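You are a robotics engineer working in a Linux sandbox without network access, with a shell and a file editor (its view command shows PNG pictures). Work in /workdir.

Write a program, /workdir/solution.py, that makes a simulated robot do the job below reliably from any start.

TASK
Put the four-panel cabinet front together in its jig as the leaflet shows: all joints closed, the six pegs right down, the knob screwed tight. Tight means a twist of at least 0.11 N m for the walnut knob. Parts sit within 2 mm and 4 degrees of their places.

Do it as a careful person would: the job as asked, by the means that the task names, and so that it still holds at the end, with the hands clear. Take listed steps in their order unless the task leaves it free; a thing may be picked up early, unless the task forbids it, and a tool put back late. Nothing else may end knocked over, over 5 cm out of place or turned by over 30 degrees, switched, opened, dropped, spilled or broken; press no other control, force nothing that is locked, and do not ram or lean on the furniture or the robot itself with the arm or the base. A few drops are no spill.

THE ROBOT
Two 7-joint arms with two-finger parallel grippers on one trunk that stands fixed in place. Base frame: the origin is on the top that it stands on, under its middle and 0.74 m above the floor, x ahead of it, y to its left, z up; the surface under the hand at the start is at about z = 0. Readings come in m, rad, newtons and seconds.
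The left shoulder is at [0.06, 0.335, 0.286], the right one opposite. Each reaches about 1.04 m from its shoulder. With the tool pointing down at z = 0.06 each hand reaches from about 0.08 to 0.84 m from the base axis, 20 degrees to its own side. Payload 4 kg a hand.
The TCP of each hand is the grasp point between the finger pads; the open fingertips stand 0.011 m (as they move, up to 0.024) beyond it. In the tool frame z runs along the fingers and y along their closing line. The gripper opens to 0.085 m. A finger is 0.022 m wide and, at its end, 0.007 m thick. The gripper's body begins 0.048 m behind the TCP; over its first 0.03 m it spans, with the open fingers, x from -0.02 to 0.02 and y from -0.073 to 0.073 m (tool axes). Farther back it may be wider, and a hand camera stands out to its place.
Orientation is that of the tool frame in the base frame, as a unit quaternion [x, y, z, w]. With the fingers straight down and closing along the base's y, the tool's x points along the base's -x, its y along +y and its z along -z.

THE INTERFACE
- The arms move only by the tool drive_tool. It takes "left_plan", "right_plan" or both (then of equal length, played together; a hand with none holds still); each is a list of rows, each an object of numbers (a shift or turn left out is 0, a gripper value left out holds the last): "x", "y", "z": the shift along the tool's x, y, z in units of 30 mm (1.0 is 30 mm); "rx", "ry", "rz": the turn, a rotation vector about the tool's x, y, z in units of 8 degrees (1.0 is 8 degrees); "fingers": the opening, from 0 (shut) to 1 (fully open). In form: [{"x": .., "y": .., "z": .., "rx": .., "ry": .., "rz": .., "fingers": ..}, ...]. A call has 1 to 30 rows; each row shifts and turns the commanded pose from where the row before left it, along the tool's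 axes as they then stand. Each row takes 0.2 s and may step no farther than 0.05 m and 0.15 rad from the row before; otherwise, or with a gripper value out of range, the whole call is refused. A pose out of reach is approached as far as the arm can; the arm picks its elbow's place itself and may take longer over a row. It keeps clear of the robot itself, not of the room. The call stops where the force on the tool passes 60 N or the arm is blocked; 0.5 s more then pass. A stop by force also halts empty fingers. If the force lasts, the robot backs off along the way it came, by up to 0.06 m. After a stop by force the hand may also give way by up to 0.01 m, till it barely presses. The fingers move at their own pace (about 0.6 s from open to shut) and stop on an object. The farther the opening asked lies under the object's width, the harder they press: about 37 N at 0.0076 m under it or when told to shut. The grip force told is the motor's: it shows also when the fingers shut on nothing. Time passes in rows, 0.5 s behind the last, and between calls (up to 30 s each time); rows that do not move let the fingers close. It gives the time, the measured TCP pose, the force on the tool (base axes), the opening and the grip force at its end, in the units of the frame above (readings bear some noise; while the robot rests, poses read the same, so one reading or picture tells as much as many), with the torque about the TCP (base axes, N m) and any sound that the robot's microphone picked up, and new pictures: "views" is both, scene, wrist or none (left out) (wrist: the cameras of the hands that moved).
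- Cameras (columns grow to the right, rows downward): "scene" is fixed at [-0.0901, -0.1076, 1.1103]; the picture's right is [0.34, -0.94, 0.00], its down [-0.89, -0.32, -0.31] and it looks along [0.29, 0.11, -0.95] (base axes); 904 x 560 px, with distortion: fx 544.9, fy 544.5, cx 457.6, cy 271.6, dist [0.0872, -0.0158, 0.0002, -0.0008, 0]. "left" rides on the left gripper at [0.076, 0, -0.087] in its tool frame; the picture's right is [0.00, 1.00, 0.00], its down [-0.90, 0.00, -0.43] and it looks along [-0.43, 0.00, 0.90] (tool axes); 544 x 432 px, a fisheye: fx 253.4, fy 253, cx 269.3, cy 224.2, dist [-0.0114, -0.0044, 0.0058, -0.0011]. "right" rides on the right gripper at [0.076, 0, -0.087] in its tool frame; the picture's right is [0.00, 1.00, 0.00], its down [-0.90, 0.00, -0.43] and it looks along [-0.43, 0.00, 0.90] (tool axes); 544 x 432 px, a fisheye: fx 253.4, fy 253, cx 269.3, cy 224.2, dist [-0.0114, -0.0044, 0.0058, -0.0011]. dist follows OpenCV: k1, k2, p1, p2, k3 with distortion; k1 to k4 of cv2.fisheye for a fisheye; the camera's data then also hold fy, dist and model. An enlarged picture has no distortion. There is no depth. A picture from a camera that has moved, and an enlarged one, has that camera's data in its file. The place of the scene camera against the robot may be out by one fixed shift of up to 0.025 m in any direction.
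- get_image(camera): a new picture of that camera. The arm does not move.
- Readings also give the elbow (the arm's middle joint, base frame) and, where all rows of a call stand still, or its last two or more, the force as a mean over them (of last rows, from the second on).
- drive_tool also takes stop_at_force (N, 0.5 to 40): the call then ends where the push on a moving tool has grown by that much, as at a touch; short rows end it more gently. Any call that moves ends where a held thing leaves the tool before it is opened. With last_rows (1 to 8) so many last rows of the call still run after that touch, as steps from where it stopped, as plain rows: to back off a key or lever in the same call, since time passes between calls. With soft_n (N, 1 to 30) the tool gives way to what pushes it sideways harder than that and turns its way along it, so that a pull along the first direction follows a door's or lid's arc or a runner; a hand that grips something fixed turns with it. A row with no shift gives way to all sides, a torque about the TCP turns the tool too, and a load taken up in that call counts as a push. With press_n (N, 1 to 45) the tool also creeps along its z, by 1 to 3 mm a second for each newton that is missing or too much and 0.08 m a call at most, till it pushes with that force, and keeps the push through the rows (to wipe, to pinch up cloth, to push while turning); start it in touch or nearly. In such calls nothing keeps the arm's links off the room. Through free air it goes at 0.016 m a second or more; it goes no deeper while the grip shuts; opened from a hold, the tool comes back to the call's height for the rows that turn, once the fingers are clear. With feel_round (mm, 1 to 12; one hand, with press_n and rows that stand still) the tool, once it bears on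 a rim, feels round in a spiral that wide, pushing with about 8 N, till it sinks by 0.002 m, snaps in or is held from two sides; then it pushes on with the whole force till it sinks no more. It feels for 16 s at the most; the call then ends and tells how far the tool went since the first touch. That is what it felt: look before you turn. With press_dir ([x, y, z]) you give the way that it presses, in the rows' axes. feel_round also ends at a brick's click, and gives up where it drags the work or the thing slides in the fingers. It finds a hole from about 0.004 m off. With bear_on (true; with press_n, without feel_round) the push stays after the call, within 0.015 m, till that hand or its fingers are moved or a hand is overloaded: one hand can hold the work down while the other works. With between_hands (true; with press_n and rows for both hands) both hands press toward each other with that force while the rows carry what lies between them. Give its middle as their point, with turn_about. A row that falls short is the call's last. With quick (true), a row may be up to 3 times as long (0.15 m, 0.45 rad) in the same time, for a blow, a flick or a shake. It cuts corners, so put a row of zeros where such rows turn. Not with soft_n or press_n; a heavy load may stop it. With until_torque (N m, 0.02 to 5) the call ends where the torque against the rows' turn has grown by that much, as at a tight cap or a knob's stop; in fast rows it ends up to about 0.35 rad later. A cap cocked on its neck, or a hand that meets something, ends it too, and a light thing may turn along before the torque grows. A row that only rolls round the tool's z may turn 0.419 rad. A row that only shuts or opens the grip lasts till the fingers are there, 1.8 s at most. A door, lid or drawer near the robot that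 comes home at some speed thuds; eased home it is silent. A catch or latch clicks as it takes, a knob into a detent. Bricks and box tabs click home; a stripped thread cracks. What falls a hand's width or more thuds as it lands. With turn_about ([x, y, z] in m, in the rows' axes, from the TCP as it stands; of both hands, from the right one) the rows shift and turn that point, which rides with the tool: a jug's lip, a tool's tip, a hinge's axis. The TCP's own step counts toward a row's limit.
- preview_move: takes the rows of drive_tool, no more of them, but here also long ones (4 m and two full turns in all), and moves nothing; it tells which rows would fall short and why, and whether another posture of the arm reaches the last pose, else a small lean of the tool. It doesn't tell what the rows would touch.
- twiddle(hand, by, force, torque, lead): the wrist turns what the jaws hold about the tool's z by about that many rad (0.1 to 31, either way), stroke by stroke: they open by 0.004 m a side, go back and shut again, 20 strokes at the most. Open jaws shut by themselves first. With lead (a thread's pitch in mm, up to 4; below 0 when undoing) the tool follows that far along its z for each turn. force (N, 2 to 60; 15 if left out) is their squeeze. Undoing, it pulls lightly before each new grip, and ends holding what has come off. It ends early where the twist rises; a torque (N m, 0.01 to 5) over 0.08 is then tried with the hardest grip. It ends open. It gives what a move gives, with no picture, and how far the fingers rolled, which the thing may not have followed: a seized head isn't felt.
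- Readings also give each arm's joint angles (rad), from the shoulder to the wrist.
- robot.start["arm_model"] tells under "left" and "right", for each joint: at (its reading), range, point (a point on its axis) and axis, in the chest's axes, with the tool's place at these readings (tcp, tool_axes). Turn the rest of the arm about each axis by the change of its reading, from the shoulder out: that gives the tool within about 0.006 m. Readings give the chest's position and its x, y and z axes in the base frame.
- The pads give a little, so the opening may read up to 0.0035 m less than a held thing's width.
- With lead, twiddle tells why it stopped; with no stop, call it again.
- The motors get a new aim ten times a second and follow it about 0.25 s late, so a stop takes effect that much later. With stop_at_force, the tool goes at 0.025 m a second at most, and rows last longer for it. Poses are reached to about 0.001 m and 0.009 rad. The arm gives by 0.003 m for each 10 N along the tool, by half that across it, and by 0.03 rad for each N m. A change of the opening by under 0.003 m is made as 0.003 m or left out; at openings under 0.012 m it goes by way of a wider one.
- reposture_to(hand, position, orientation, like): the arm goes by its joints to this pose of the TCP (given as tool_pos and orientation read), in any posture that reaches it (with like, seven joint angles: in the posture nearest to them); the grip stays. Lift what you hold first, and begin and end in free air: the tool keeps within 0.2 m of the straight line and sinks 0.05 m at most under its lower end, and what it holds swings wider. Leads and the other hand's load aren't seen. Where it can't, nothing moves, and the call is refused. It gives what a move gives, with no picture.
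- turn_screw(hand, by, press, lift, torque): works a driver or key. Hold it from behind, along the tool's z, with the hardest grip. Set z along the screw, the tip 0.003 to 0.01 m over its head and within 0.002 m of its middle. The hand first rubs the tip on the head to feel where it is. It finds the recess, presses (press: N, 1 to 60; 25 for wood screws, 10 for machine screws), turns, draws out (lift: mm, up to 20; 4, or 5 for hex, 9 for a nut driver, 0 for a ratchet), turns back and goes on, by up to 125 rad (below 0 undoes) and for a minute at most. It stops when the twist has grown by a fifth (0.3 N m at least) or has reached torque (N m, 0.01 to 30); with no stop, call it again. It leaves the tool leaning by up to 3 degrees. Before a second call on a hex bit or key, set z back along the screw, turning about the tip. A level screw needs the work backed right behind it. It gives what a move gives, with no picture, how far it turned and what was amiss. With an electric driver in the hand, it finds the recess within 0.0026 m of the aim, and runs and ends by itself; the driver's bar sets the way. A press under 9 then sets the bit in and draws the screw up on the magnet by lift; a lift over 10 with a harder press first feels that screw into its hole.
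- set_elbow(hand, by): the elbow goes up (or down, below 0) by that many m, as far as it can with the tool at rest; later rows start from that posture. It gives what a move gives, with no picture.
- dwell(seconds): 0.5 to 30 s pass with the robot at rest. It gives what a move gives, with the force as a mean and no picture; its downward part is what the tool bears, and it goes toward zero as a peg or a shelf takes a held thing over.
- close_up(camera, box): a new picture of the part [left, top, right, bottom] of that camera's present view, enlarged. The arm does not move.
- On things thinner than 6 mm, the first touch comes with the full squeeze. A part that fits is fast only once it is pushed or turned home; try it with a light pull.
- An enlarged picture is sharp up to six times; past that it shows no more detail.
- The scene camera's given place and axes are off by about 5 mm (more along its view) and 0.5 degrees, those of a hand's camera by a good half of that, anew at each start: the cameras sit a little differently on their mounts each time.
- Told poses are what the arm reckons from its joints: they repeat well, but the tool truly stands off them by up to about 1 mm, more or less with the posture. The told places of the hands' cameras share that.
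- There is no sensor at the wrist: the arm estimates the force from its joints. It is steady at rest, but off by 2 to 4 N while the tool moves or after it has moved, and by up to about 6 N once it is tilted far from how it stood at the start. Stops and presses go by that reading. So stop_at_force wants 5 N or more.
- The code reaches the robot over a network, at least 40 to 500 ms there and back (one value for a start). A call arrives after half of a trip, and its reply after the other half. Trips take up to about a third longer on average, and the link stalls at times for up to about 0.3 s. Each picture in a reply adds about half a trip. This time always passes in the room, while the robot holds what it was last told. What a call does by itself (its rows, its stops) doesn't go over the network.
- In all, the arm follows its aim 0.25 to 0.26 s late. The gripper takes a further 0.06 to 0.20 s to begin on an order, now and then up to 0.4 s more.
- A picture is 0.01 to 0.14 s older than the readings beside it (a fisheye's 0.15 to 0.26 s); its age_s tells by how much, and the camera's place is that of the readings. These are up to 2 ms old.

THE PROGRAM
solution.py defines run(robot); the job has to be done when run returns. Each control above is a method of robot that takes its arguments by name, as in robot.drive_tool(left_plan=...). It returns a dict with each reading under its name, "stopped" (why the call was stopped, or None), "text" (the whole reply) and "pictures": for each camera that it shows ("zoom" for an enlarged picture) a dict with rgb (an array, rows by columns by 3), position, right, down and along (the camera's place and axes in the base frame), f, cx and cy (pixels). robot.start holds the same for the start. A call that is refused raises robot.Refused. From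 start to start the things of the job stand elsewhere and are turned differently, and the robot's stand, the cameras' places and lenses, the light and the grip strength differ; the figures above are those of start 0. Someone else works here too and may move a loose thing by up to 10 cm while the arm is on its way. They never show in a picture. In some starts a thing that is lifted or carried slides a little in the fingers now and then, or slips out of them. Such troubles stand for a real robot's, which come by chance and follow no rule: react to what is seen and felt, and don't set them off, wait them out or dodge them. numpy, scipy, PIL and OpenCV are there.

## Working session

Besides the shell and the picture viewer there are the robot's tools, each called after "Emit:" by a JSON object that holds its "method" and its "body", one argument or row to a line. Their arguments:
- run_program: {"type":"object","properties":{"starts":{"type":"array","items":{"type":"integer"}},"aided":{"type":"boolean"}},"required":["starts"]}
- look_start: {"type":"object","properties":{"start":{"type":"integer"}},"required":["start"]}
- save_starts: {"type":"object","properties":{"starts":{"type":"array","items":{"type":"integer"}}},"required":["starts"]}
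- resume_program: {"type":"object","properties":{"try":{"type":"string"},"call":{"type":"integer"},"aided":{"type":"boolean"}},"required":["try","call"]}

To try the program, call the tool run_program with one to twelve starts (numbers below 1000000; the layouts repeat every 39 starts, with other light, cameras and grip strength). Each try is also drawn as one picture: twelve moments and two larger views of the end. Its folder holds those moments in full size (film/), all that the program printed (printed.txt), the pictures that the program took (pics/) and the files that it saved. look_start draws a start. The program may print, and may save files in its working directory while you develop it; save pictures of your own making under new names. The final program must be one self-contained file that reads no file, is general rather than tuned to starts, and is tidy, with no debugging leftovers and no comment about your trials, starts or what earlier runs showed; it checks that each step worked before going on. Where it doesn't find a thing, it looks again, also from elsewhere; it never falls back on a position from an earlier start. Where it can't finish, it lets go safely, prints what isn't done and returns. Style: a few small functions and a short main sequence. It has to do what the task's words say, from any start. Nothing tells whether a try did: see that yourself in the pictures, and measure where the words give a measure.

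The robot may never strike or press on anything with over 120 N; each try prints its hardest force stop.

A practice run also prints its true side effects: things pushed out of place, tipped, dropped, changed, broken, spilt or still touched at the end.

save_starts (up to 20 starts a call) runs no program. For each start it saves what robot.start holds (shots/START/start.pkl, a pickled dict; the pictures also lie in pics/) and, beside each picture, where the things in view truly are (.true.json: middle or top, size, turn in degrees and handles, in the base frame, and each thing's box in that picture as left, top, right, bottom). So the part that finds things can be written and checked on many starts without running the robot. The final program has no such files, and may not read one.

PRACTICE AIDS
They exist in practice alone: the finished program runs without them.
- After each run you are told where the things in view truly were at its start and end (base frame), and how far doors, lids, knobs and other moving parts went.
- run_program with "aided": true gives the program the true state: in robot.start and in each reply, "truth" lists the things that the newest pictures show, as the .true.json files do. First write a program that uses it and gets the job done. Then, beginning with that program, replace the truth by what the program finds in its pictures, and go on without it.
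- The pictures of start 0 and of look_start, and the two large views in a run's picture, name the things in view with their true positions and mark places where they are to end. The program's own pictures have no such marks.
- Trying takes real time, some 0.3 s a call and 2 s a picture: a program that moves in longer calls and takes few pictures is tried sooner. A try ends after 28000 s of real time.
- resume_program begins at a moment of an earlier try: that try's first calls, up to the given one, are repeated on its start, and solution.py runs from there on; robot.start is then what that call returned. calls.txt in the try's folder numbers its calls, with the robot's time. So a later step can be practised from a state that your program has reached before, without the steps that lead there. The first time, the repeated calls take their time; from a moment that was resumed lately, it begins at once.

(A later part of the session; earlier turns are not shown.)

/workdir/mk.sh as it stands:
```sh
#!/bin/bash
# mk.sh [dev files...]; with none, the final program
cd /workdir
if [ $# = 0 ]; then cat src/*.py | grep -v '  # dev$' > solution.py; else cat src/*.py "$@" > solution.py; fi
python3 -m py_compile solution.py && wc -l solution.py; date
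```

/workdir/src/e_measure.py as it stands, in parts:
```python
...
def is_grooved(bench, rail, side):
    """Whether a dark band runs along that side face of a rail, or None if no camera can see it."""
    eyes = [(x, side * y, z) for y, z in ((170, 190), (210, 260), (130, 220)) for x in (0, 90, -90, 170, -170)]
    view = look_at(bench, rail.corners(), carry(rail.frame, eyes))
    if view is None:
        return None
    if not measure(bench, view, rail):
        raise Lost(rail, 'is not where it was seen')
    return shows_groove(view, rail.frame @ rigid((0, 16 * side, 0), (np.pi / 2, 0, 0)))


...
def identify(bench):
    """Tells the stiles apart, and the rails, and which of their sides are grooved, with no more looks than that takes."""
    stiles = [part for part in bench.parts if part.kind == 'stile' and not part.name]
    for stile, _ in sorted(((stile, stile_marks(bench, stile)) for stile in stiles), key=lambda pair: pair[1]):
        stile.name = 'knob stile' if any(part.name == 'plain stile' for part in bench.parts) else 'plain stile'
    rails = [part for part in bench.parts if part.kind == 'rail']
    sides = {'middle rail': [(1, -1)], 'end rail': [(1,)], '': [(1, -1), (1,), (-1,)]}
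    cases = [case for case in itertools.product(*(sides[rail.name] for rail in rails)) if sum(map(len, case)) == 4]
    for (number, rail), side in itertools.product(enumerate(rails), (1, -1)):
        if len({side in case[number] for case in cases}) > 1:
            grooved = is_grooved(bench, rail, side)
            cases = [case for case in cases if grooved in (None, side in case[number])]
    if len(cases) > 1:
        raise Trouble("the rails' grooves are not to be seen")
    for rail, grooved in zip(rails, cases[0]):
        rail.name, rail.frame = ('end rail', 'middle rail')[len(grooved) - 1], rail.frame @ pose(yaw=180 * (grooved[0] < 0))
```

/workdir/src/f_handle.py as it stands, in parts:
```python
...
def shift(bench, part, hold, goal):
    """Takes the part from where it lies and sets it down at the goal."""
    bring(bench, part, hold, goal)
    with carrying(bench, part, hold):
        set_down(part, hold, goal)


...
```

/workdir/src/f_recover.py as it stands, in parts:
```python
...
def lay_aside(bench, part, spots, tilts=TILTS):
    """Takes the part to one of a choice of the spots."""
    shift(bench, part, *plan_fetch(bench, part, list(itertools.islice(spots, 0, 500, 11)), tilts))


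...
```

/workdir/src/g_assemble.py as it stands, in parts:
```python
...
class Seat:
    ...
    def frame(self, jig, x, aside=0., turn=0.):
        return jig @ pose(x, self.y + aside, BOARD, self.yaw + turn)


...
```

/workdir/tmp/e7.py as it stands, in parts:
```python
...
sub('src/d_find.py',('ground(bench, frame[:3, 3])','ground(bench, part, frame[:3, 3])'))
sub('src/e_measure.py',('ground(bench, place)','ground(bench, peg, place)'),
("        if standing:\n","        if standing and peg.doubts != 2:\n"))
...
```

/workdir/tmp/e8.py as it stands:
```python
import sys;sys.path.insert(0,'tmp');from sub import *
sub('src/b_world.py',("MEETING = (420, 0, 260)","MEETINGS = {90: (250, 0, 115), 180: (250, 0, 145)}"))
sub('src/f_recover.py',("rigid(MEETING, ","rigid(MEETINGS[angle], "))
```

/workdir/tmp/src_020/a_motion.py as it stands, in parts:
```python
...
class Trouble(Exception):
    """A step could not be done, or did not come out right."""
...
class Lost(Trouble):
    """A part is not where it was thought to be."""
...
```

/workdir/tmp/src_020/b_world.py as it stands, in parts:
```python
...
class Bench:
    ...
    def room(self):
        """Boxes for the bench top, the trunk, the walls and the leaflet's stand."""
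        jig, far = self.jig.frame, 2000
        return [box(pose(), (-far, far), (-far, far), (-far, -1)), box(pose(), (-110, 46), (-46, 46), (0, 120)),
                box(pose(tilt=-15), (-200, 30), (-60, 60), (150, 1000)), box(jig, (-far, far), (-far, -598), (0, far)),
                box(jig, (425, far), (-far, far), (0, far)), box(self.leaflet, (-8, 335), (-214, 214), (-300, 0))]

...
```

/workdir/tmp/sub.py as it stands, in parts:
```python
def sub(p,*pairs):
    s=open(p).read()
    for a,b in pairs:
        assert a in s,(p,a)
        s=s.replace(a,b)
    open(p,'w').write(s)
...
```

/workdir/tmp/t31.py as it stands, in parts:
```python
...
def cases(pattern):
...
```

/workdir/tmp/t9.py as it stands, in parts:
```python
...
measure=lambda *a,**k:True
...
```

```bash
cd /workdir && cat src/g_assemble.py src/h_fasten.py src/z_main.py; cat dev_log.py; cat tmp/tr.sh tmp/lg.sh
```

```text
# ---------------------------------------------------------------- the frame and its panels

@dataclass
class Seat:
    """A part's lane in the jig, and the x at which it is set down, to which the fingers slide and then push it, and of its home."""
    name: str
    y: float
    yaw: float
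    entry: float
    release: float
    push: float
    home: float

    def frame(self, jig, x, aside=0., turn=0.):
        return jig @ pose(x, self.y + aside, BOARD, self.yaw + turn)


# Parts that have a stop are pushed towards a point beyond it. Muntins and outer panels float in their grooves.
SEATS = [Seat('plain stile', 0, 90, 70, 92, 126, 110),
         *(Seat(name, y, yaw, 12, 51, 57, 41) for name, y, yaw in (('middle rail', 0, 0), ('end rail', 114, 180), ('end rail', -114, 0))),
         *(Seat(name, y, 90, *stages) for name, *stages in (('panel', -65, 48, 89, 73), ('muntin', -50, 14, 41.5, 41), ('panel', -65, -16, 8.5, 9))
           for y in (57, -57)),
         Seat('knob stile', 0, -90, -60, -50, -12, -28)]

# Parts that fill their gaps go in askew, as (x, aside, turn): one corner first, then along that side of the gap
# until the other corner is in as well. A panel first eases the middle rail aside with its inner corner.
ASKEW = {'plain stile': ((78, -3, 0), (85.5, -3, -2.5), (85.5, 3, -2.5), (91, 2.5, 0)),
         'muntin': ((-30, 0, 0), (-28, -2, -4), (-22.5, -2, -4), (-22.5, 3, -4), (-17.5, 2, -1)),
         'panel': ((-66, 2, 6), (-60, 2, 6), (-60, -5, 6), (-66, -2, 3), (-66, -2, -6), (-60, -2, -6), (-60, 5, -6), (-55, 1, 0))}


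def entries(bench, seat):
    """The frames in which a part may be set down before its lane; an end rail keeps off the side block there."""
    aside = -5 * np.sign(seat.y) * (seat.name == 'end rail')
    turns = (0, 180) if seat.name in ('middle rail', 'panel', 'muntin') else (0,)
    return [seat.frame(bench.jig.frame, seat.entry, aside, turn) for turn in turns]


def way_in(seat, jig):
    """The frames that a held part goes through into the mouth of its lane."""
    stations, out = ((seat.entry + 3, 0, 0), *ASKEW.get(seat.name, ())), np.sign(seat.y) or 1
    return [seat.frame(jig, x, aside * out, turn * out) for x, aside, turn in stations]


def progress(bench, part):
    """The jig's x of a part that was set down before its lane; minus infinity if it was not, or is out of the lane."""
    seat = part.seat
    for turn in range(len(entries(bench, seat)) if seat else 0):
        frame = part.frame @ pose(yaw=180 * turn)
        x, y, _ = carry(inv(bench.jig.frame), frame[:3, 3])
        if abs(y - seat.y) < 12 and seat.entry - 20 < x < seat.home + 5 and abs(wrapped(yaw_of(inv(bench.jig.frame) @ frame) - seat.yaw)) < 10:
            part.frame = frame
            return x
    return -np.inf


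def advance(hold, seat, goal, force):
    """Moves the hand along the lane towards the x of goal; what sticks early is worked from side to side."""
    arm = hold.arm

    def reached():
        return (inv(arm.jig) @ arm.measured @ inv(hold.grip))[0, 3]

    def feel(*stations):
        return arm.feel(*(seat.frame(arm.jig, *station) @ hold.grip for station in stations), force=force, step=3)

    if not feel((goal, 0)) and reached() < min(goal, seat.home) - 5:
        print('WIGGLE at', reached())  # dev
        feel(*((reached() + ahead, aside) for ahead, aside in ((2, 0), (3, -3.5), (4, 3.5), (5, 0))), (goal, 0))
    return reached()


def slide_in(bench, part, seat):
    """Grips the part that lies before its lane and slides it in as far as the fingers have room; returns the arm."""
    floats = part.kind not in HOLES
    frames = [part.frame, *way_in(seat, bench.jig.frame), seat.frame(bench.jig.frame, min(seat.release, seat.home))]
    hold = plan_work(bench, part, grips(part, alongs=(0,) * floats), frames)
    arm = hold.arm
    hover(bench, part, hold, frames)
    check_place(bench, arm, part)
    take(part, hold)
    if arm.feel(*(frame @ hold.grip for frame in way_in(seat, arm.jig)), force=15, step=3):
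        if floats:
            # Only when it lies loose on the board is its tongue level with the grooves.
            arm.set_fingers(arm.opening + 4)
        advance(hold, seat, seat.release, 16)
    reached = arm.measured @ inv(hold.grip)
    part.frame = pose(*reached[:2, 3], BOARD, yaw_of(reached))
    let_go(arm, hold.opening)
    print('SLID', seat.name, (inv(arm.jig) @ reached)[:3, 3])  # dev
    if progress(bench, part) < min(seat.release, seat.home) - 5:
        raise Trouble(f'the {seat.name} caught on its way in')
    return arm


def push_home(bench, part, seat):
    """Pushes the part along its lane with shut fingers; returns the arm."""
    back = np.max(SHAPES[part.kind], (0, 2))[int(part.kind != 'rail')] + (11.5 if part.kind in ('panel', 'rail') else 12.3)
    pushes = [(abs(tilt) / 12, inv(pose(yaw=seat.yaw)) @ pose(-back) @ grip_pose(0, 0, 3.5, yaw, tilt), 0)
              for yaw in (90, -90) for tilt in TILTS[:5]]
    start = progress(bench, part) - 8
    frames = [seat.frame(bench.jig.frame, x) for x in (start, seat.home)]
    hold = plan_work(bench, part, pushes, frames)
    arm = hold.arm
    hover(bench, part, hold, frames)
    part.frame = seat.frame(arm.jig, start)
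    come_down(part, hold)
    reached = advance(hold, seat, seat.push, 20)
    print('PUSH', seat.name, 'reached', round(reached - seat.home, 2))  # dev
    part.frame = seat.frame(arm.jig, min(reached, seat.home))
    back_off = seat.frame(arm.jig, reached - 4) @ hold.grip
    arm.drive(straight(arm.aim, back_off, pose(z=26) @ back_off, pose(35) @ approach(back_off)[0]), 0, 0, 0, 85)
    return arm


def short_of_home(bench, arm, part, seat):
    """How far a picture shows the rear edge of a part in its lane to be short of home."""
    view = look(bench, arm, part.corners())
    rear, _ = np.min(carry(inv(arm.jig), part.corners()), axis=0)[:2]
    edges = np.c_[outline(part.kind), np.ones(len(outline(part.kind)))]
    edges = edges[(carry(inv(arm.jig) @ part.frame, edges[:, :3])[:, 0] < rear + 1) & (edges[:, 3:5] @ part.frame[0, :2] < -.9)]
    edges = edges[view.sees(carry(part.frame, edges[:, :3]))]
    frames = np.array([pose(x) @ part.frame for x in np.arange(-6, 6, .1)])
    scores = contrasts(view, frames, edges, .6).mean(1)
    print('REAR', seat.name, round(scores.max(), 1), round(carry(inv(arm.jig), frames[np.argmax(scores), :3, 3])[0] - seat.home, 2), len(edges))  # dev
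    if not scores.max() > 2:
        raise Lost(part, 'is not in its lane')
    part.frame = frames[np.argmax(scores)]
    return seat.home - carry(inv(arm.jig), part.frame[:3, 3])[0]


def close_up_joints(bench, part, seat):
    if short_of_home(bench, push_home(bench, part, seat), part, seat) > 3.5:
        raise Trouble(f'the {seat.name} did not go home')


def lead_in(bench, peg, short):
    """Leads the front, which lies so far short of the fence, by its foremost middle peg in between the corner blocks."""
    seat, hole = SEATS[0], pose(*HOLES['stile'][1][:2], PEG_FOOT - BOARD)
    stations = (seat.home, 0), (seat.home - short, 0), (68, -3), (88, -3), (88, 3), (100, 2)
    home, *frames = (seat.frame(bench.jig.frame, *station) @ hole for station in stations)
    peg.frame = frames[0]
    hold = plan_work(bench, peg, grips(peg, TILTS[:3]), frames)
    arm = hold.arm
    hover(bench, peg, hold, frames)
    check_place(bench, arm, peg)
    take(peg, hold)
    arm.feel(*(arm.jig @ inv(bench.jig.frame) @ frame @ hold.grip for frame in frames[1:]), force=25, step=3)
    short = (home - arm.measured @ inv(hold.grip))[:3, 3] @ bench.jig.frame[:3, 0]
    peg.frame = home
    let_go(arm, hold.opening)
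    return short


def push_front(bench):
    """Pushes the whole front up against the fence; if it lies far back, it would catch unless it is led in first."""
    stile, seat, hole = bench.named('knob stile'), SEATS[-1], carry(bench.named('plain stile').frame, HOLES['stile'][1])
    short = seat.home - progress(bench, stile)
    for peg in bench.parts:
        if short > 9 and peg.kind == 'peg' and peg.fitted and norm(peg.frame[:3, 3] - hole) < 70:
            stile.frame = seat.frame(bench.jig.frame, seat.home - lead_in(bench, peg, short))
    close_up_joints(bench, stile, seat)


def front_has_moved(bench):
    """Looks whether the knob stile, and the front with it, has been drawn back along the jig."""
    stile, seat, jig = bench.named('knob stile'), SEATS[-1], bench.jig.frame
    before = stile.frame
    relocate(bench, stile)
    x = carry(inv(jig), stile.frame[:3, 3])[0]
    print('FRONT', x)  # dev
    moved = seat.entry - 20 < x < seat.home - 6
    stile.name, stile.frame = seat.name, seat.frame(jig, x) if moved else before
    return moved


def install(bench, seat):
    """Fetches a part for the seat, unless one is already on its way there, and works it home."""
    identify(bench)
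    part = handiest(bench, bench.loose(seat.name), entries(bench, seat))
    if progress(bench, part) == -np.inf:
        shift(bench, part, *plan_fetch(bench, part, entries(bench, seat)))
        part.seat = seat
    arm = slide_in(bench, part, seat) if progress(bench, part) < min(seat.release, seat.home) - 5 else None
    if not (arm and part.kind == 'rail' and short_of_home(bench, arm, part, seat) < 1.5):
        close_up_joints(bench, part, seat)
    part.fitted = True


# ---------------------------------------------------------------- the pegs and the knob

def upright(part, place):
    """Frames that stand a round part at a place, turned any way; for a fallen peg, on either end."""
    ends = [pose(0, 0, 21, 0, tilt) @ pose(z=-4) for tilt in (90, -90)] if part.kind == 'fallen peg' else [pose()]
    return [pose(*place, yaw) @ end for yaw in range(0, 360, 30) for end in ends]


def on_stud(bench, part):
    return part.kind == 'knob' and norm((part.frame[:3, 3] - carry(bench.named('knob stile').frame, STUD))[:2]) < 6


def bring_over(bench, part, place, foot, find, tilts):
    """Fetches a round part and holds it over the hole or stud that find sees near the place; returns its hold and goal."""
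    hold, goal = plan_fetch(bench, part, upright(part, (*place[:2], foot)), tilts)
    bring(bench, part, hold, goal)
    with carrying(bench, part, hold):
        found, clearness = find(look(bench, hold.arm, around(place, 14)), place)
        print('FOUND', found - place, clearness)  # dev
        if clearness < .3:
            raise Lost(bench.named('knob stile'), 'and the rest of the front are not where they were')
    return hold, pose(*(found - place)[:2]) @ goal


def lower_onto(hold, goal, force):
    """Lowers the held part towards the goal until it touches; returns how far above the goal it has stayed."""
    down = goal @ hold.grip
    go(hold.arm, pose(z=26) @ down)
    hold.arm.feel(pose(z=-1) @ down, force=force, step=1.5)
    print('LOWERED', hold.arm.measured[2, 3] - down[2, 3])  # dev
    return hold.arm.measured[2, 3] - down[2, 3]


def press_down(bench, part, force):
    """Presses on a round part's top with shut fingers; returns how far that stands above where it should."""
    hold = plan_work(bench, part, touches(part, SHAPES[part.kind][0][2][1] + 18), [part.frame])
    arm, down = hold.arm, pose(z=-18) @ part.frame @ hold.grip
    hover(bench, part, hold, [part.frame])
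    look(bench, arm, around(part.corners(), 25))  # dev
    come_down(part, hold)
    arm.feel(pose(z=-14) @ down, force=force, step=2)
    height = arm.measured[2, 3] - down[2, 3]
    print('TOP', part.kind, height)  # dev
    let_go(arm, 0)
    if height < -4:
        raise Lost(part, 'does not stand in its place')
    return height


def set_peg(bench, peg, hole):
    """Sets the peg into the hole, trying all round where it lands on the rim. False, and it is put back, if it sinks nowhere."""
    tilts = (45, -45) if peg.kind == 'fallen peg' else TILTS[:5]
    hold, goal = bring_over(bench, peg, hole, PEG_FOOT, find_hole, tilts)
    with carrying(bench, peg, hold):
        for offset in (0, 0), (3, 0), (-3, 0), (0, 3), (0, -3):
            if lower_onto(hold, pose(*offset) @ goal, 12) < 8:
                break
        else:
            set_aside(bench, peg, hold)
            return False
    peg.kind, peg.name, peg.frame = 'peg', 'set peg', pose(*(goal @ pose(z=4))[:2, 3], PEG_FOOT)
    let_go(hold.arm, hold.opening)
    return True


def drive_peg(bench, hole):
    pegs = bench.loose('peg', 'fallen peg')
    peg = min(pegs, key=lambda peg: (not peg.name, not peg.doubts, norm(peg.frame[:3, 3] - hole)))
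    if not (peg.name or set_peg(bench, peg, hole)) or press_down(bench, peg, 15) > 3:
        push_front(bench)
        raise Trouble('a peg did not go right down')
    peg.fitted = True


def screw_knob(bench):
    """Sets the knob on its stud, screws it on until the twist has risen well past tight, and feels that it is down."""
    knob, stud = bench.named('knob'), carry(bench.named('knob stile').frame, STUD)
    if on_stud(bench, knob):
        knob.frame = pose(*stud)
        hold = plan_work(bench, knob, grips(knob, TILTS[:1]), [knob.frame])
        hover(bench, knob, hold, [knob.frame])
        take(knob, hold)
    else:
        hold, goal = bring_over(bench, knob, stud, stud[2], find_stud, TILTS[:1])
        with carrying(bench, knob, hold):
            lower_onto(hold, goal, 6)
        knob.frame = goal
    arm = hold.arm
    for _ in range(3):
        arm.order('twiddle', hand=arm.name, by=22, force=20, torque=.18, lead=1)
        arm.aim, stop = arm.measured, arm.reply['stopped'] or ''
        print('KNOB height', (arm.measured - knob.frame @ hold.grip)[2, 3], stop)  # dev
        look(bench, arm, around(stud, 25))  # dev
        if stop:
            break
    let_go(arm, hold.opening)
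    if press_down(bench, knob, 12) > 3 or 'rose to the torque' not in stop:
        raise Trouble('the knob is not tight')
    knob.fitted = True


# ---------------------------------------------------------------- the job

def look_round(bench):
    """Finds all the parts, and how the hands' cameras sit."""
    views = []
    for arm in bench.arms[::-1]:
        views += survey(bench, arm)
        calibrate(bench, arm)
    for view in views:
        view.camera = view.tool @ view.arm.mount
    counts = {'stile': 2, 'rail': 3, 'muntin': 2, 'panel': 4, 'rack': 1, 'knob': 1}
    bench.parts = [Part(kind) for kind, count in counts.items() for _ in range(count)]
    if not find_parts(bench, views, bench.parts):
        views += [view for arm in bench.arms for view in survey(bench, arm, 50)]
        if not find_parts(bench, views, bench.parts):
            raise Trouble('not all the parts are to be found')
    bench.parts += [Part('peg', bench.named('rack').frame) for _ in range(6)]
    find_pegs(bench)


def clear_hands(bench):
    """Lets go of whatever a hand still holds, lowering it first until it rests, and takes the hands up."""
    for arm in bench.arms:
        if 3 < arm.opening < 60 and arm.reply[arm.name + '_grasp_force'] > 5:
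            arm.feel(pose(z=30 - arm.aim[2, 3]) @ arm.aim)
        if arm.opening < 80 or arm.aim[2, 3] < 85:
            let_go(arm, arm.opening + 10)


def persist(bench, step, *details):
    """Does a step; where it goes wrong, lets go, seeks what is lost and starts over."""
    lost = None
    for arm in bench.arms:
        arm.mishaps.clear()
    for tries_left in reversed(range(12)):
        try:
            if lost:
                recover(bench, lost)
            return step(bench, *details)
        except Trouble as trouble:
            clear_hands(bench)
            if not tries_left:
                raise
            print(f'{trouble}; trying again')
            lost = trouble.part if isinstance(trouble, Lost) else None


def assemble(bench):
    for seat in SEATS:
        persist(bench, install, seat)
    for name in ('plain stile', 'knob stile'):
        for hole in carry(bench.named(name).frame, HOLES['stile']):
            persist(bench, drive_peg, hole)
    persist(bench, screw_knob)
    persist(bench, push_front)


def run(robot):
    bench = Bench(robot, [Arm(robot, name) for name in ('left', 'right')])
    try:
        views = [View(bench, arm, robot.start['pictures'][arm.name]) for arm in bench.arms]
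        bench.jig = find_jig(bench, views)
        bench.leaflet = find_leaflet(bench, views)
        persist(bench, look_round)
        assemble(bench)
        print('The cabinet front is together.')
    except Trouble as trouble:
        left = [part.name or part.kind for part in bench.parts if not part.fitted and part.kind != 'rack']
        print(f'Not done, because {trouble}. Not fitted: {", ".join(left) or "nothing"}.')


# ================= DEV ONLY =================
import pickle, time, traceback, inspect, copy
np.set_printoptions(precision=2, suppress=True, linewidth=220)
DEV = dict(calls=0, truth=None, views=0, clock=0)
class Proxy:
    def __init__(s, r): s.r = r; s.start = r.start; s.Refused = r.Refused; DEV['truth'] = r.start.get('truth')
    def __getattr__(s, n):
        f = getattr(s.r, n)
        def g(**k):
            DEV['calls'] += 1
            r = f(**k)
            if r.get('pictures'): DEV['truth'] = r.get('truth')
            DEV['clock'] = r.get('clock', DEV['clock'])
            if n in ('twiddle',) or 'feel_round' in k: print('   TEXT', DEV['clock'], ' | '.join(l for l in r['text'].split('\n') if not l.startswith(('left_', 'right_', 'chest', 'clock')))[:500])
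            elif n == 'drive_tool' and ('short' in r.get('text', '') or 'reach' in r.get('text', '')): print('   SHORT', ' | '.join(l for l in r['text'].split('\n') if not l.startswith(('left_', 'right_', 'chest', 'clock')))[:400])
            elif 'sound' in r or 'heard' in r.get('text', ''): print('   SOUND', r.get('sound'), r['text'][:200].replace('\n', ' | '))
            return r
        return g
_view_init, _drive, _reposture, _measure, _persist, _run = View.__init__, Arm.drive, Arm.reposture, measure, persist, run
def _vi(self, bench, arm, picture):
    _view_init(self, bench, arm, picture)
    self.tag = '/'.join(f.function for f in inspect.stack()[1:8] if f.function[0] not in '<_')
    self.n = DEV['views']; DEV['views'] += 1; self.truth = DEV['truth']
    rec = dict(arm=arm.name, tint=arm.tint, armjig=arm.jig, picture=picture, tool=self.tool, camera=self.camera, opening=self.opening, blockers=self.blockers, tag=self.tag, truth=self.truth, leaflet=bench.leaflet,
               clock=DEV['clock'], jig=None if bench.jig is None else bench.jig.frame.copy(), parts=[(p.kind[:], p.name, None if p.frame is None else p.frame.copy(), p.fitted) for p in bench.parts])
    with open('views.pkl', 'ab') as f: pickle.dump(rec, f)
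    print(f'  VIEW {self.n} call {DEV["calls"]} {self.tag}')
View.__init__ = _vi
def _dr(self, poses, *opening, **k):
    lim = self.limits; self.limits = lim + [-1, 1]
    pred = self.follow(self.joints, poses); self.limits = lim
    ok = _drive(self, poses, *opening, **k)
    sh, tu = between(poses[-1], self.measured)
    who = [f.function for f in inspect.stack()[1:5] if f.function != "_dr2"]
    print(f"  {DEV['calls']:4d} {self.reply['clock']:6.1f} {self.name[0]} {who[0][:9]:9s} {who[1][:9]:9s} n{len(poses):2d} to {poses[-1][:3, 3].round(1)} err {poses[-1][:3, :3] @ sh} {(poses[-1][:3, :3] @ tu * 1000).round()} dq {np.abs(pred[-1] - self.joints).max() if pred else -1:.2f} w {self.opening:.1f} F {self.force.round(1)} {(self.reply['stopped'] or '')[:60]}")
    return ok
Arm.drive = _dr
_sf = Arm.set_fingers
def _sfl(self, opening):
    _sf(self, opening)
    sh, tu = between(self.aim, self.measured)
    print(f"  {DEV['calls']:4d} {self.reply['clock']:6.1f} {self.name[0]} fingers {opening:.1f} err {self.aim[:3, :3] @ sh} w {self.opening:.1f} F {self.force.round(1)} {(self.reply['stopped'] or '')[:60]}")
Arm.set_fingers = _sfl
def _rp(self, joints, *a):
    q0 = self.joints
    ok = _reposture(self, joints, *a)
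    print(f"  {DEV['calls']:4d} {self.reply['clock']:6.1f} {self.name[0]} REPOSTURE {q0} -> {joints} got {self.joints} {self.reply['stopped'] or ''}")
    return ok
Arm.reposture = _rp
def true_of(view, part):
    things = view.truth['things'] if isinstance(view.truth, dict) else view.truth or []
    c = [t for t in things if part.kind.split()[-1] in t['name'].split()[-1] or part.kind == 'muntin' and 'muntin' in t['name']]
    return min(c, key=lambda t: norm(np.multiply(t['centre'][:2], 1000) - part.frame[:2, 3])) if c else None
def measure(bench, view, part, *a, **k):
    b = part.frame
    r = _measure(bench, view, part, *a, **k)
    t = true_of(view, part)
    e = '' if t is None else f"| {t['name']} off {part.frame[:2, 3] - np.multiply(t['centre'][:2], 1000)} {wrapped(yaw_of(part.frame) - t['yaw'] - 90 * (part.kind == 'rail')):.1f} z {t['foot_top_z']} tilt {t['tilt']}"
    j = inv(bench.jig.frame) @ part.frame
    print(f'  MEASURE v{view.n} {part.kind} {part.name} {r} moved {part.frame[:2, 3] - b[:2, 3]} {wrapped(yaw_of(part.frame) - yaw_of(b)):.1f} jig {j[:2, 3]} {yaw_of(j):.1f} {e}')
    return r
_soh = short_of_home
def short_of_home(bench, arm, part, seat):
    r = _soh(bench, arm, part, seat)
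    import types
    t = true_of(types.SimpleNamespace(truth=DEV['truth']), part)
    if t: print('   TRUE', t['name'], t['centre'], t['yaw'], 'x-home', round(t['centre'][0] * 1000 - 311.7 - seat.home, 1))
    return r
def dump(bench, name):
    st = dict(arms=[{k: v for k, v in a.__dict__.items() if k not in ('robot', 'reply')} for a in bench.arms], jig=bench.jig.frame, leaflet=bench.leaflet,
              parts=[dict(p.__dict__, seat=None, kind=p.kind[:]) for p in bench.parts], calls=DEV['calls'], lens={a.name: {k: (v if k != 'rgb' else v.shape) for k, v in bench.robot.start['pictures'][a.name].items()} for a in bench.arms})
    pickle.dump(st, open(f'state_{DEV["calls"]}.pkl', 'wb'))
def persist(bench, step, *place):
    print(f'STEP {step.__name__} call {DEV["calls"]} clock {DEV["clock"]}', *[f'{p.name} {p.y}' for p in place if isinstance(p, Seat)])
    dump(bench, step.__name__)
    return _persist(bench, step, *place)
def run(robot):
    try:
        _run(Proxy(robot))
    except Exception:
        print(traceback.format_exc())
    print('END clock', DEV['clock'], 'calls', DEV['calls'], 'cpu', time.process_time())
    print(' ' * 2500)
#!/bin/bash
# tr.sh run : troubles per start
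for d in $(ls -d /workdir/runs/$1_start* | sort -V); do echo "== $(basename $d) $(grep '^END' $d/printed.txt | cut -c5-30)"; awk '/^STEP/{s=$0} /trying again|^DROPPED|^Not done|^The cab|[Ee]rror|^SET RIGHT/{if(s!=p&&$0!~/^The cab/)print " [" substr(s,6) "]"; p=s; sub(/; trying again/,""); print "    " substr($0,1,110)}' $d/printed.txt | uniq -c | sed -E 's/^ *1 //;s/^ *([0-9]+) /x\1/'; done
#!/bin/bash
# lg.sh run_start fromcall tocall [width]
awk -v a=$2 -v b=$3 '/^ +[0-9]+ +[0-9.]+ [lr] /{c=$1} c>=a&&c<=b&&NF' /workdir/runs/$1/printed.txt | sed -E 's/ +/ /g; s/\[ /[/g; s/ \]/]/g; s/ dq [-0-9.]+//; s/stopped in row ([0-9]+) \([a-z]+ hand\): the/STOP\1/; s/(VIEW [0-9]+) call [0-9]+ look\/([a-z_]+).*/\1 \2/' | cut -c1-${4:-170}
```

```bash
cd /workdir && cat tmp/sub.py && cp -r src tmp/src_025 && python3 - <<'E'
import sys; sys.path.insert(0,'tmp')
from sub import *
sub('src/e_measure.py', '''    if view is None:
        return None
    if not measure(bench, view, rail):
        raise Lost(rail, 'is not where it was seen')
    return shows_groove''', '''    if view is None or not measure(bench, view, rail):
        return None
    return shows_groove''')
sub('src/e_measure.py', '''    if len(cases) > 1:
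        raise Trouble("the rails' grooves are not to be seen")
    for rail, grooved in zip(rails, cases[0]):
''', '''    if len(cases) > 1:
        raise Lost(unseen[0], 'does not show its grooves')
    for rail, grooved in zip(rails, cases[0]):
''')
sub('src/e_measure.py', '''    cases = [case for case in itertools.product(*(sides[rail.name] for rail in rails)) if sum(map(len, case)) == 4]
''', '''    cases, unseen = [case for case in itertools.product(*(sides[rail.name] for rail in rails)) if sum(map(len, case)) == 4], []
''')
sub('src/e_measure.py', '''            cases = [case for case in cases if grooved in (None, side in case[number])]
''', '''            cases = [case for case in cases if grooved in (None, side in case[number])]
            unseen += [rail] * (grooved is None)
''')
sub('src/b_world.py', '(-46, 46), (0, 120))', '(-46, 46), (0, 135))')
sub('src/f_recover.py', '''    """Takes the part to one of a choice of the spots."""
    shift(''', '''    """Takes the part to one of a choice of the spots, other than where it lies."""
    spots = (spot for spot in spots if norm(spot[:2, 3] - part.frame[:2, 3]) > 50)
    shift(''')
E
sed -n 1,80p tmp/t9.py
```

```text
def sub(p,*pairs):
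    s=open(p).read()
    for a,b in pairs:
        assert a in s,(p,a)
        s=s.replace(a,b)
    open(p,'w').write(s)
def cut(p,a,b,new):
    s=open(p).read();i=s.index(a);j=s.index(b,i) if b else len(s)
    open(p,'w').write(s[:i]+new+s[j:])
import sys;sys.path.insert(0,'tmp');from mock import *
load(globals());exec(open('src/z_main.py').read())
import os,traceback
VERB=0
J=pickle.load(open('tmp/jigs.pkl','rb'))
measure=lambda *a,**k:True
look=lambda *a,**k:1
find_hole=lambda v,p,*a:(p,1)
find_stud=lambda v,p:(p,1)
short_of_home=lambda b,a,p,s:setattr(p,'frame',s.frame(b.jig.frame,s.home)) or 0
def progress(b,p,f=progress): return f(b,p) if f(b,p)>-999 else (p.seat.home if p.seat and p.kind=='rail' and abs((inv(b.jig.frame)@p.frame)[:2,3]-(51,p.seat.y)).max()<2 else -np.inf)
def take(part,hold):
    come_down(part,hold);hold.arm.set_fingers(width_of(part))
_print=print
def print(*a,**k):
    if not isinstance(a[0],str) or a[0] not in('PUSH','LANE','SLID','FOUND','PEG height','TOP','KNOB height','LOWERED','BAND','FRONT'): _print(*a,**k)
_pd=plan_detour;ND=[]
def plan_detour(b,p,*a):
    ND.append(p.kind);return _pd(b,p,*a)
_press=press_down
def press_down(b,p,f):
    try: _press(b,p,f)
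    except Lost: pass
    return 0
def tw(s,**k): s.clock+=190;return dict(s.reply(),stopped='rose to the torque')
Mock.twiddle=tw
def persist(b,step,*a):
    try: return step(b,*a)
    except Lost as e:
        if 'drawn' not in str(e): raise
        print('  nudged to',e.part.frame[:2,3]);return step(b,*a)
def setup(s):
    robot=Mock(s,globals());bench=Bench(robot,[Arm(robot,n) for n in('left','right')])
    bench.jig=Part('jig',J[s]);bench.leaflet=J[s,'L']
    for a in bench.arms:a.jig=J[s]
    if os.path.exists(f'tmp/lay/{s}.pkl'):
        st=pickle.load(open(f'tmp/lay/{s}.pkl','rb'));bench.parts=[Part(**p) for p in st['parts']];bench.leaflet=st['leaflet'];return robot,bench
    T=true_parts(s,globals())
    for p in T: p.name={'double-grooved rail':'middle rail'}.get(p.name,p.name) if p.kind in('stile','rail') else ''
    for p in T:
        if p.kind=='stile': p.frame=p.frame@pose(yaw=180)
    P=np.array([p.frame[:3,3] for p in T if p.kind=='peg']);u=np.linalg.svd(P-P.mean(0))[2][0];u*=np.sign(u[1]);t=P@u;a=P[np.argmax(t)]
    rack=Part('rack',pose(*(a-87.5*u)[:2],0,np.degrees(np.arctan2(u[1],u[0]))))
    bench.parts=[p for p in T if p.kind!='peg']+[rack]+[Part('peg',rack.frame@pose(x,0,8)) for x in np.arange(-87.5,88,35)]
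    k=Part('knob',pose());bench.parts.append(k);k.frame=next(f for f in free_spots(bench,k) if f[1,3]<J[s][1,3]-350 and f[0,3]>330)
    return robot,bench
if __name__=='__main__':
  for s in map(int,sys.argv[1:]) if sys.argv[1:] else range(39):
    t=time.time();robot,bench=setup(s);ND.clear()
    try:
        park(bench,bench.arms[0]);park(bench,bench.arms[1])
        for p in bench.parts:
            if p.kind=='stile': f=p.frame;look=lambda *a,**k:View.__new__(View);View.colours=lambda s,p:np.zeros((3,1));stile_marks(bench,p);p.frame=f
        assemble(bench)
    except Trouble as e: print('   FAIL',e,[f.name for f in traceback.extract_tb(e.__traceback__)],sum(p.fitted for p in bench.parts))
    print(s,J[s][:2,3].round(),'clock',round(robot.clock),'calls',robot.calls,'rep',robot.rep,round(robot.reptime),'detours',ND,'cpu',round(time.time()-t,1),flush=True)Traceback (most recent call last):
  File "<stdin>", line 3, in <module>
  File "/workdir/tmp/sub.py", line 3, in sub
    for a,b in pairs:
        ^^^
ValueError: too many values to unpack (expected 2)
```

```bash
cd /workdir && python3 - <<'E'
import sys; sys.path.insert(0,'tmp')
from sub import *
sub('src/e_measure.py', ('''    if view is None:
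        return None
    if not measure(bench, view, rail):
        raise Lost(rail, 'is not where it was seen')
    return shows_groove''', '''    if view is None or not measure(bench, view, rail):
        return None
    return shows_groove'''), ('''    if len(cases) > 1:
        raise Trouble("the rails' grooves are not to be seen")
    for rail, grooved in zip(rails, cases[0]):
''', '''    if len(cases) > 1:
        raise Lost(unseen[0], 'does not show its grooves')
    for rail, grooved in zip(rails, cases[0]):
'''), ('''    cases = [case for case in itertools.product(*(sides[rail.name] for rail in rails)) if sum(map(len, case)) == 4]
''', '''    cases = [case for case in itertools.product(*(sides[rail.name] for rail in rails)) if sum(map(len, case)) == 4]
    unseen = []
'''), ('''            cases = [case for case in cases if grooved in (None, side in case[number])]
''', '''            cases = [case for case in cases if grooved in (None, side in case[number])]
            unseen += [rail] * (grooved is None)
'''))
sub('src/b_world.py', ('(-46, 46), (0, 120))', '(-46, 46), (0, 135))'))
sub('src/f_recover.py', ('''    """Takes the part to one of a choice of the spots."""
    shift(''', '''    """Takes the part to one of a choice of the spots, other than where it lies."""
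    spots = (spot for spot in spots if norm(spot[:2, 3] - part.frame[:2, 3]) > 50)
    shift('''))
E
cat tmp/mock.py | head -40; (python3 tmp/t9.py $(seq 0 19) > tmp/o1.txt 2>&1 &  python3 tmp/t9.py $(seq 20 38) > tmp/o2.txt 2>&1; wait); cat tmp/o1.txt tmp/o2.txt | cut -c1-140
```

```text
"""kinematic mock robot"""
import pickle,sys,glob,time
import numpy as np
class Mock:
    class Refused(Exception): pass
    def __init__(s,start,G):
        s.G=G;s.start=pickle.load(open(f'/workdir/shots/{start}/start.pkl','rb'));s.clock=0;s.rep=0;s.reptime=0;s.calls=0;s.pics=0
        s.arms={n:G['Arm'](s,n) for n in('left','right')}
        for a in s.arms.values(): a.limits=a.limits+a.MARGINS[:,None]*[-1,1]
    def reply(s):
        r=dict(stopped=None,text='',clock=s.clock,pictures={});s.calls+=1
        for n,a in s.arms.items():
            r[n+'_joint angles']=list(a.joints);r[n+'_width']=a.opening/1000;r[n+'_force']=[0,0,0];r[n+'_tool_pos']=a.aim[:3,3]/1000
            r[n+'_orientation']=s.G['Rotation'].from_matrix(a.aim[:3,:3]).as_quat()
        return r
    def drive_tool(s,**k):
        for n,a in s.arms.items():
            rows=k.get(n+'_plan',[]);assert len(rows)<=30
            for r in rows:
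                sh=np.array([r.get(c,0) for c in'xyz'])*30;tu=np.radians([r.get('r'+c,0)*8 for c in'xyz'])
                assert np.linalg.norm(sh)<=50 and np.linalg.norm(tu)<=.15,(sh,tu)
                a.aim=a.aim@s.G['rigid'](sh,tu);q=a.solve(a.joints,a.aim);assert q is not None,(n,a.joints);a.joints=q
                s.clock+=max(.2,np.linalg.norm(sh)/25*('stop_at_force' in k))
                if 'fingers' in r: a.opening=85*r['fingers']
        s.clock+=.8
        return s.reply()
    def reposture_to(s,hand,position,orientation,like):
        a=s.arms[hand];dt=np.abs(a.joints-like).max()/.25+1;s.clock+=dt;s.rep+=1;s.reptime+=dt
        if s.G.get('VERB'): print('   reposture',hand,a.joints.round(2),np.round(like,2))
        a.joints=np.array(like);a.aim=s.G['pose'](*np.multiply(position,1000));a.aim[:3,:3]=s.G['Rotation'].from_quat(orientation).as_matrix()
        return s.reply()
    def get_image(s,camera): s.pics+=1;s.clock+=.4;return dict(pictures={camera:s.start['pictures'][camera]})
    def close_up(s,camera,box): s.pics+=1;s.clock+=.4;return dict(pictures={'zoom':s.start['pictures'][camera]})
def load(G):
    for f in sorted(glob.glob('/workdir/src/[a-y]_*.py')): exec(compile(open(f).read(),f,'exec'),G)
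    np.set_printoptions(precision=2,suppress=True,linewidth=170)
def read_views(run,G):
    import types
    out=[];f=open(f'/workdir/runs/{run}/views.pkl','rb')
    while True:
0 [313.  50.] clock 896 calls 337 rep 0 0 detours [] cpu 7.0
1 [313.   0.] clock 900 calls 337 rep 1 5 detours [] cpu 7.2
2 [ 313. -100.] clock 929 calls 338 rep 3 19 detours [] cpu 7.0
3 [313. 100.] clock 899 calls 337 rep 2 20 detours [] cpu 6.8
4 [ 313. -100.] clock 915 calls 337 rep 2 13 detours [] cpu 7.9
5 [313.   0.] clock 911 calls 334 rep 2 19 detours [] cpu 6.7
6 [313.   0.] clock 931 calls 339 rep 4 38 detours [] cpu 7.7
7 [313.   0.] clock 899 calls 336 rep 4 35 detours [] cpu 6.8
8 [313. 100.] clock 896 calls 335 rep 3 17 detours [] cpu 7.0
9 [ 313. -100.] clock 902 calls 338 rep 1 11 detours [] cpu 6.7
  nudged to [624.35 391.5 ]
10 [313.   0.] clock 938 calls 346 rep 2 12 detours ['rail'] cpu 9.2
11 [313. 100.] clock 881 calls 335 rep 1 7 detours [] cpu 6.4
12 [313. 100.] clock 915 calls 339 rep 2 13 detours [] cpu 8.6
13 [313.   0.] clock 937 calls 342 rep 5 43 detours [] cpu 6.6
14 [313.   0.] clock 907 calls 339 rep 3 22 detours [] cpu 7.7
15 [313. -50.] clock 922 calls 335 rep 4 36 detours [] cpu 6.4
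16 [ 313. -200.] clock 1026 calls 357 rep 8 76 detours [] cpu 7.6
17 [313. 100.] clock 913 calls 338 rep 3 22 detours [] cpu 6.1
  nudged to [ 194.65 -346.5 ]
18 [313.   0.] clock 969 calls 353 rep 6 47 detours ['panel', 'panel'] cpu 13.1
19 [313. 100.] clock 909 calls 338 rep 2 18 detours [] cpu 7.3
20 [ 313. -100.] clock 898 calls 331 rep 3 26 detours [] cpu 7.5
21 [313.   0.] clock 909 calls 339 rep 2 12 detours [] cpu 8.1
22 [ 313. -200.] clock 988 calls 348 rep 7 61 detours [] cpu 8.1
23 [313.   0.] clock 944 calls 337 rep 7 78 detours [] cpu 8.1
24 [313.   0.] clock 961 calls 346 rep 4 55 detours ['panel'] cpu 10.7
25 [313.   0.] clock 914 calls 337 rep 1 10 detours [] cpu 7.6
26 [313.   0.] clock 913 calls 339 rep 2 12 detours [] cpu 7.3
27 [313.   0.] clock 911 calls 336 rep 1 10 detours [] cpu 6.8
28 [313.   0.] clock 924 calls 334 rep 1 10 detours [] cpu 6.8
29 [313. 100.] clock 915 calls 340 rep 3 22 detours [] cpu 6.1
  nudged to [ 187. -370.]
30 [313.   0.] clock 982 calls 355 rep 8 73 detours ['panel', 'panel'] cpu 11.6
31 [313. 100.] clock 910 calls 337 rep 2 16 detours [] cpu 6.6
  nudged to [ 204. -317.]
32 [313. -50.] clock 906 calls 339 rep 2 10 detours ['panel'] cpu 10.1
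33 [313.   0.] clock 916 calls 336 rep 3 26 detours [] cpu 7.7
34 [313. -50.] clock 898 calls 336 rep 2 18 detours [] cpu 6.5
35 [313.  50.] clock 919 calls 341 rep 5 39 detours [] cpu 6.4
  nudged to [ 197. -359.]
36 [313.   0.] clock 936 calls 342 rep 0 0 detours ['panel'] cpu 11.7
37 [313.   0.] clock 931 calls 341 rep 3 24 detours [] cpu 8.6
38 [313.   0.] clock 918 calls 337 rep 4 39 detours [] cpu 6.9
```

```bash
cd /workdir && ./mk.sh dev_log.py
```

```text
1815 solution.py
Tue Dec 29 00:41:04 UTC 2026
```

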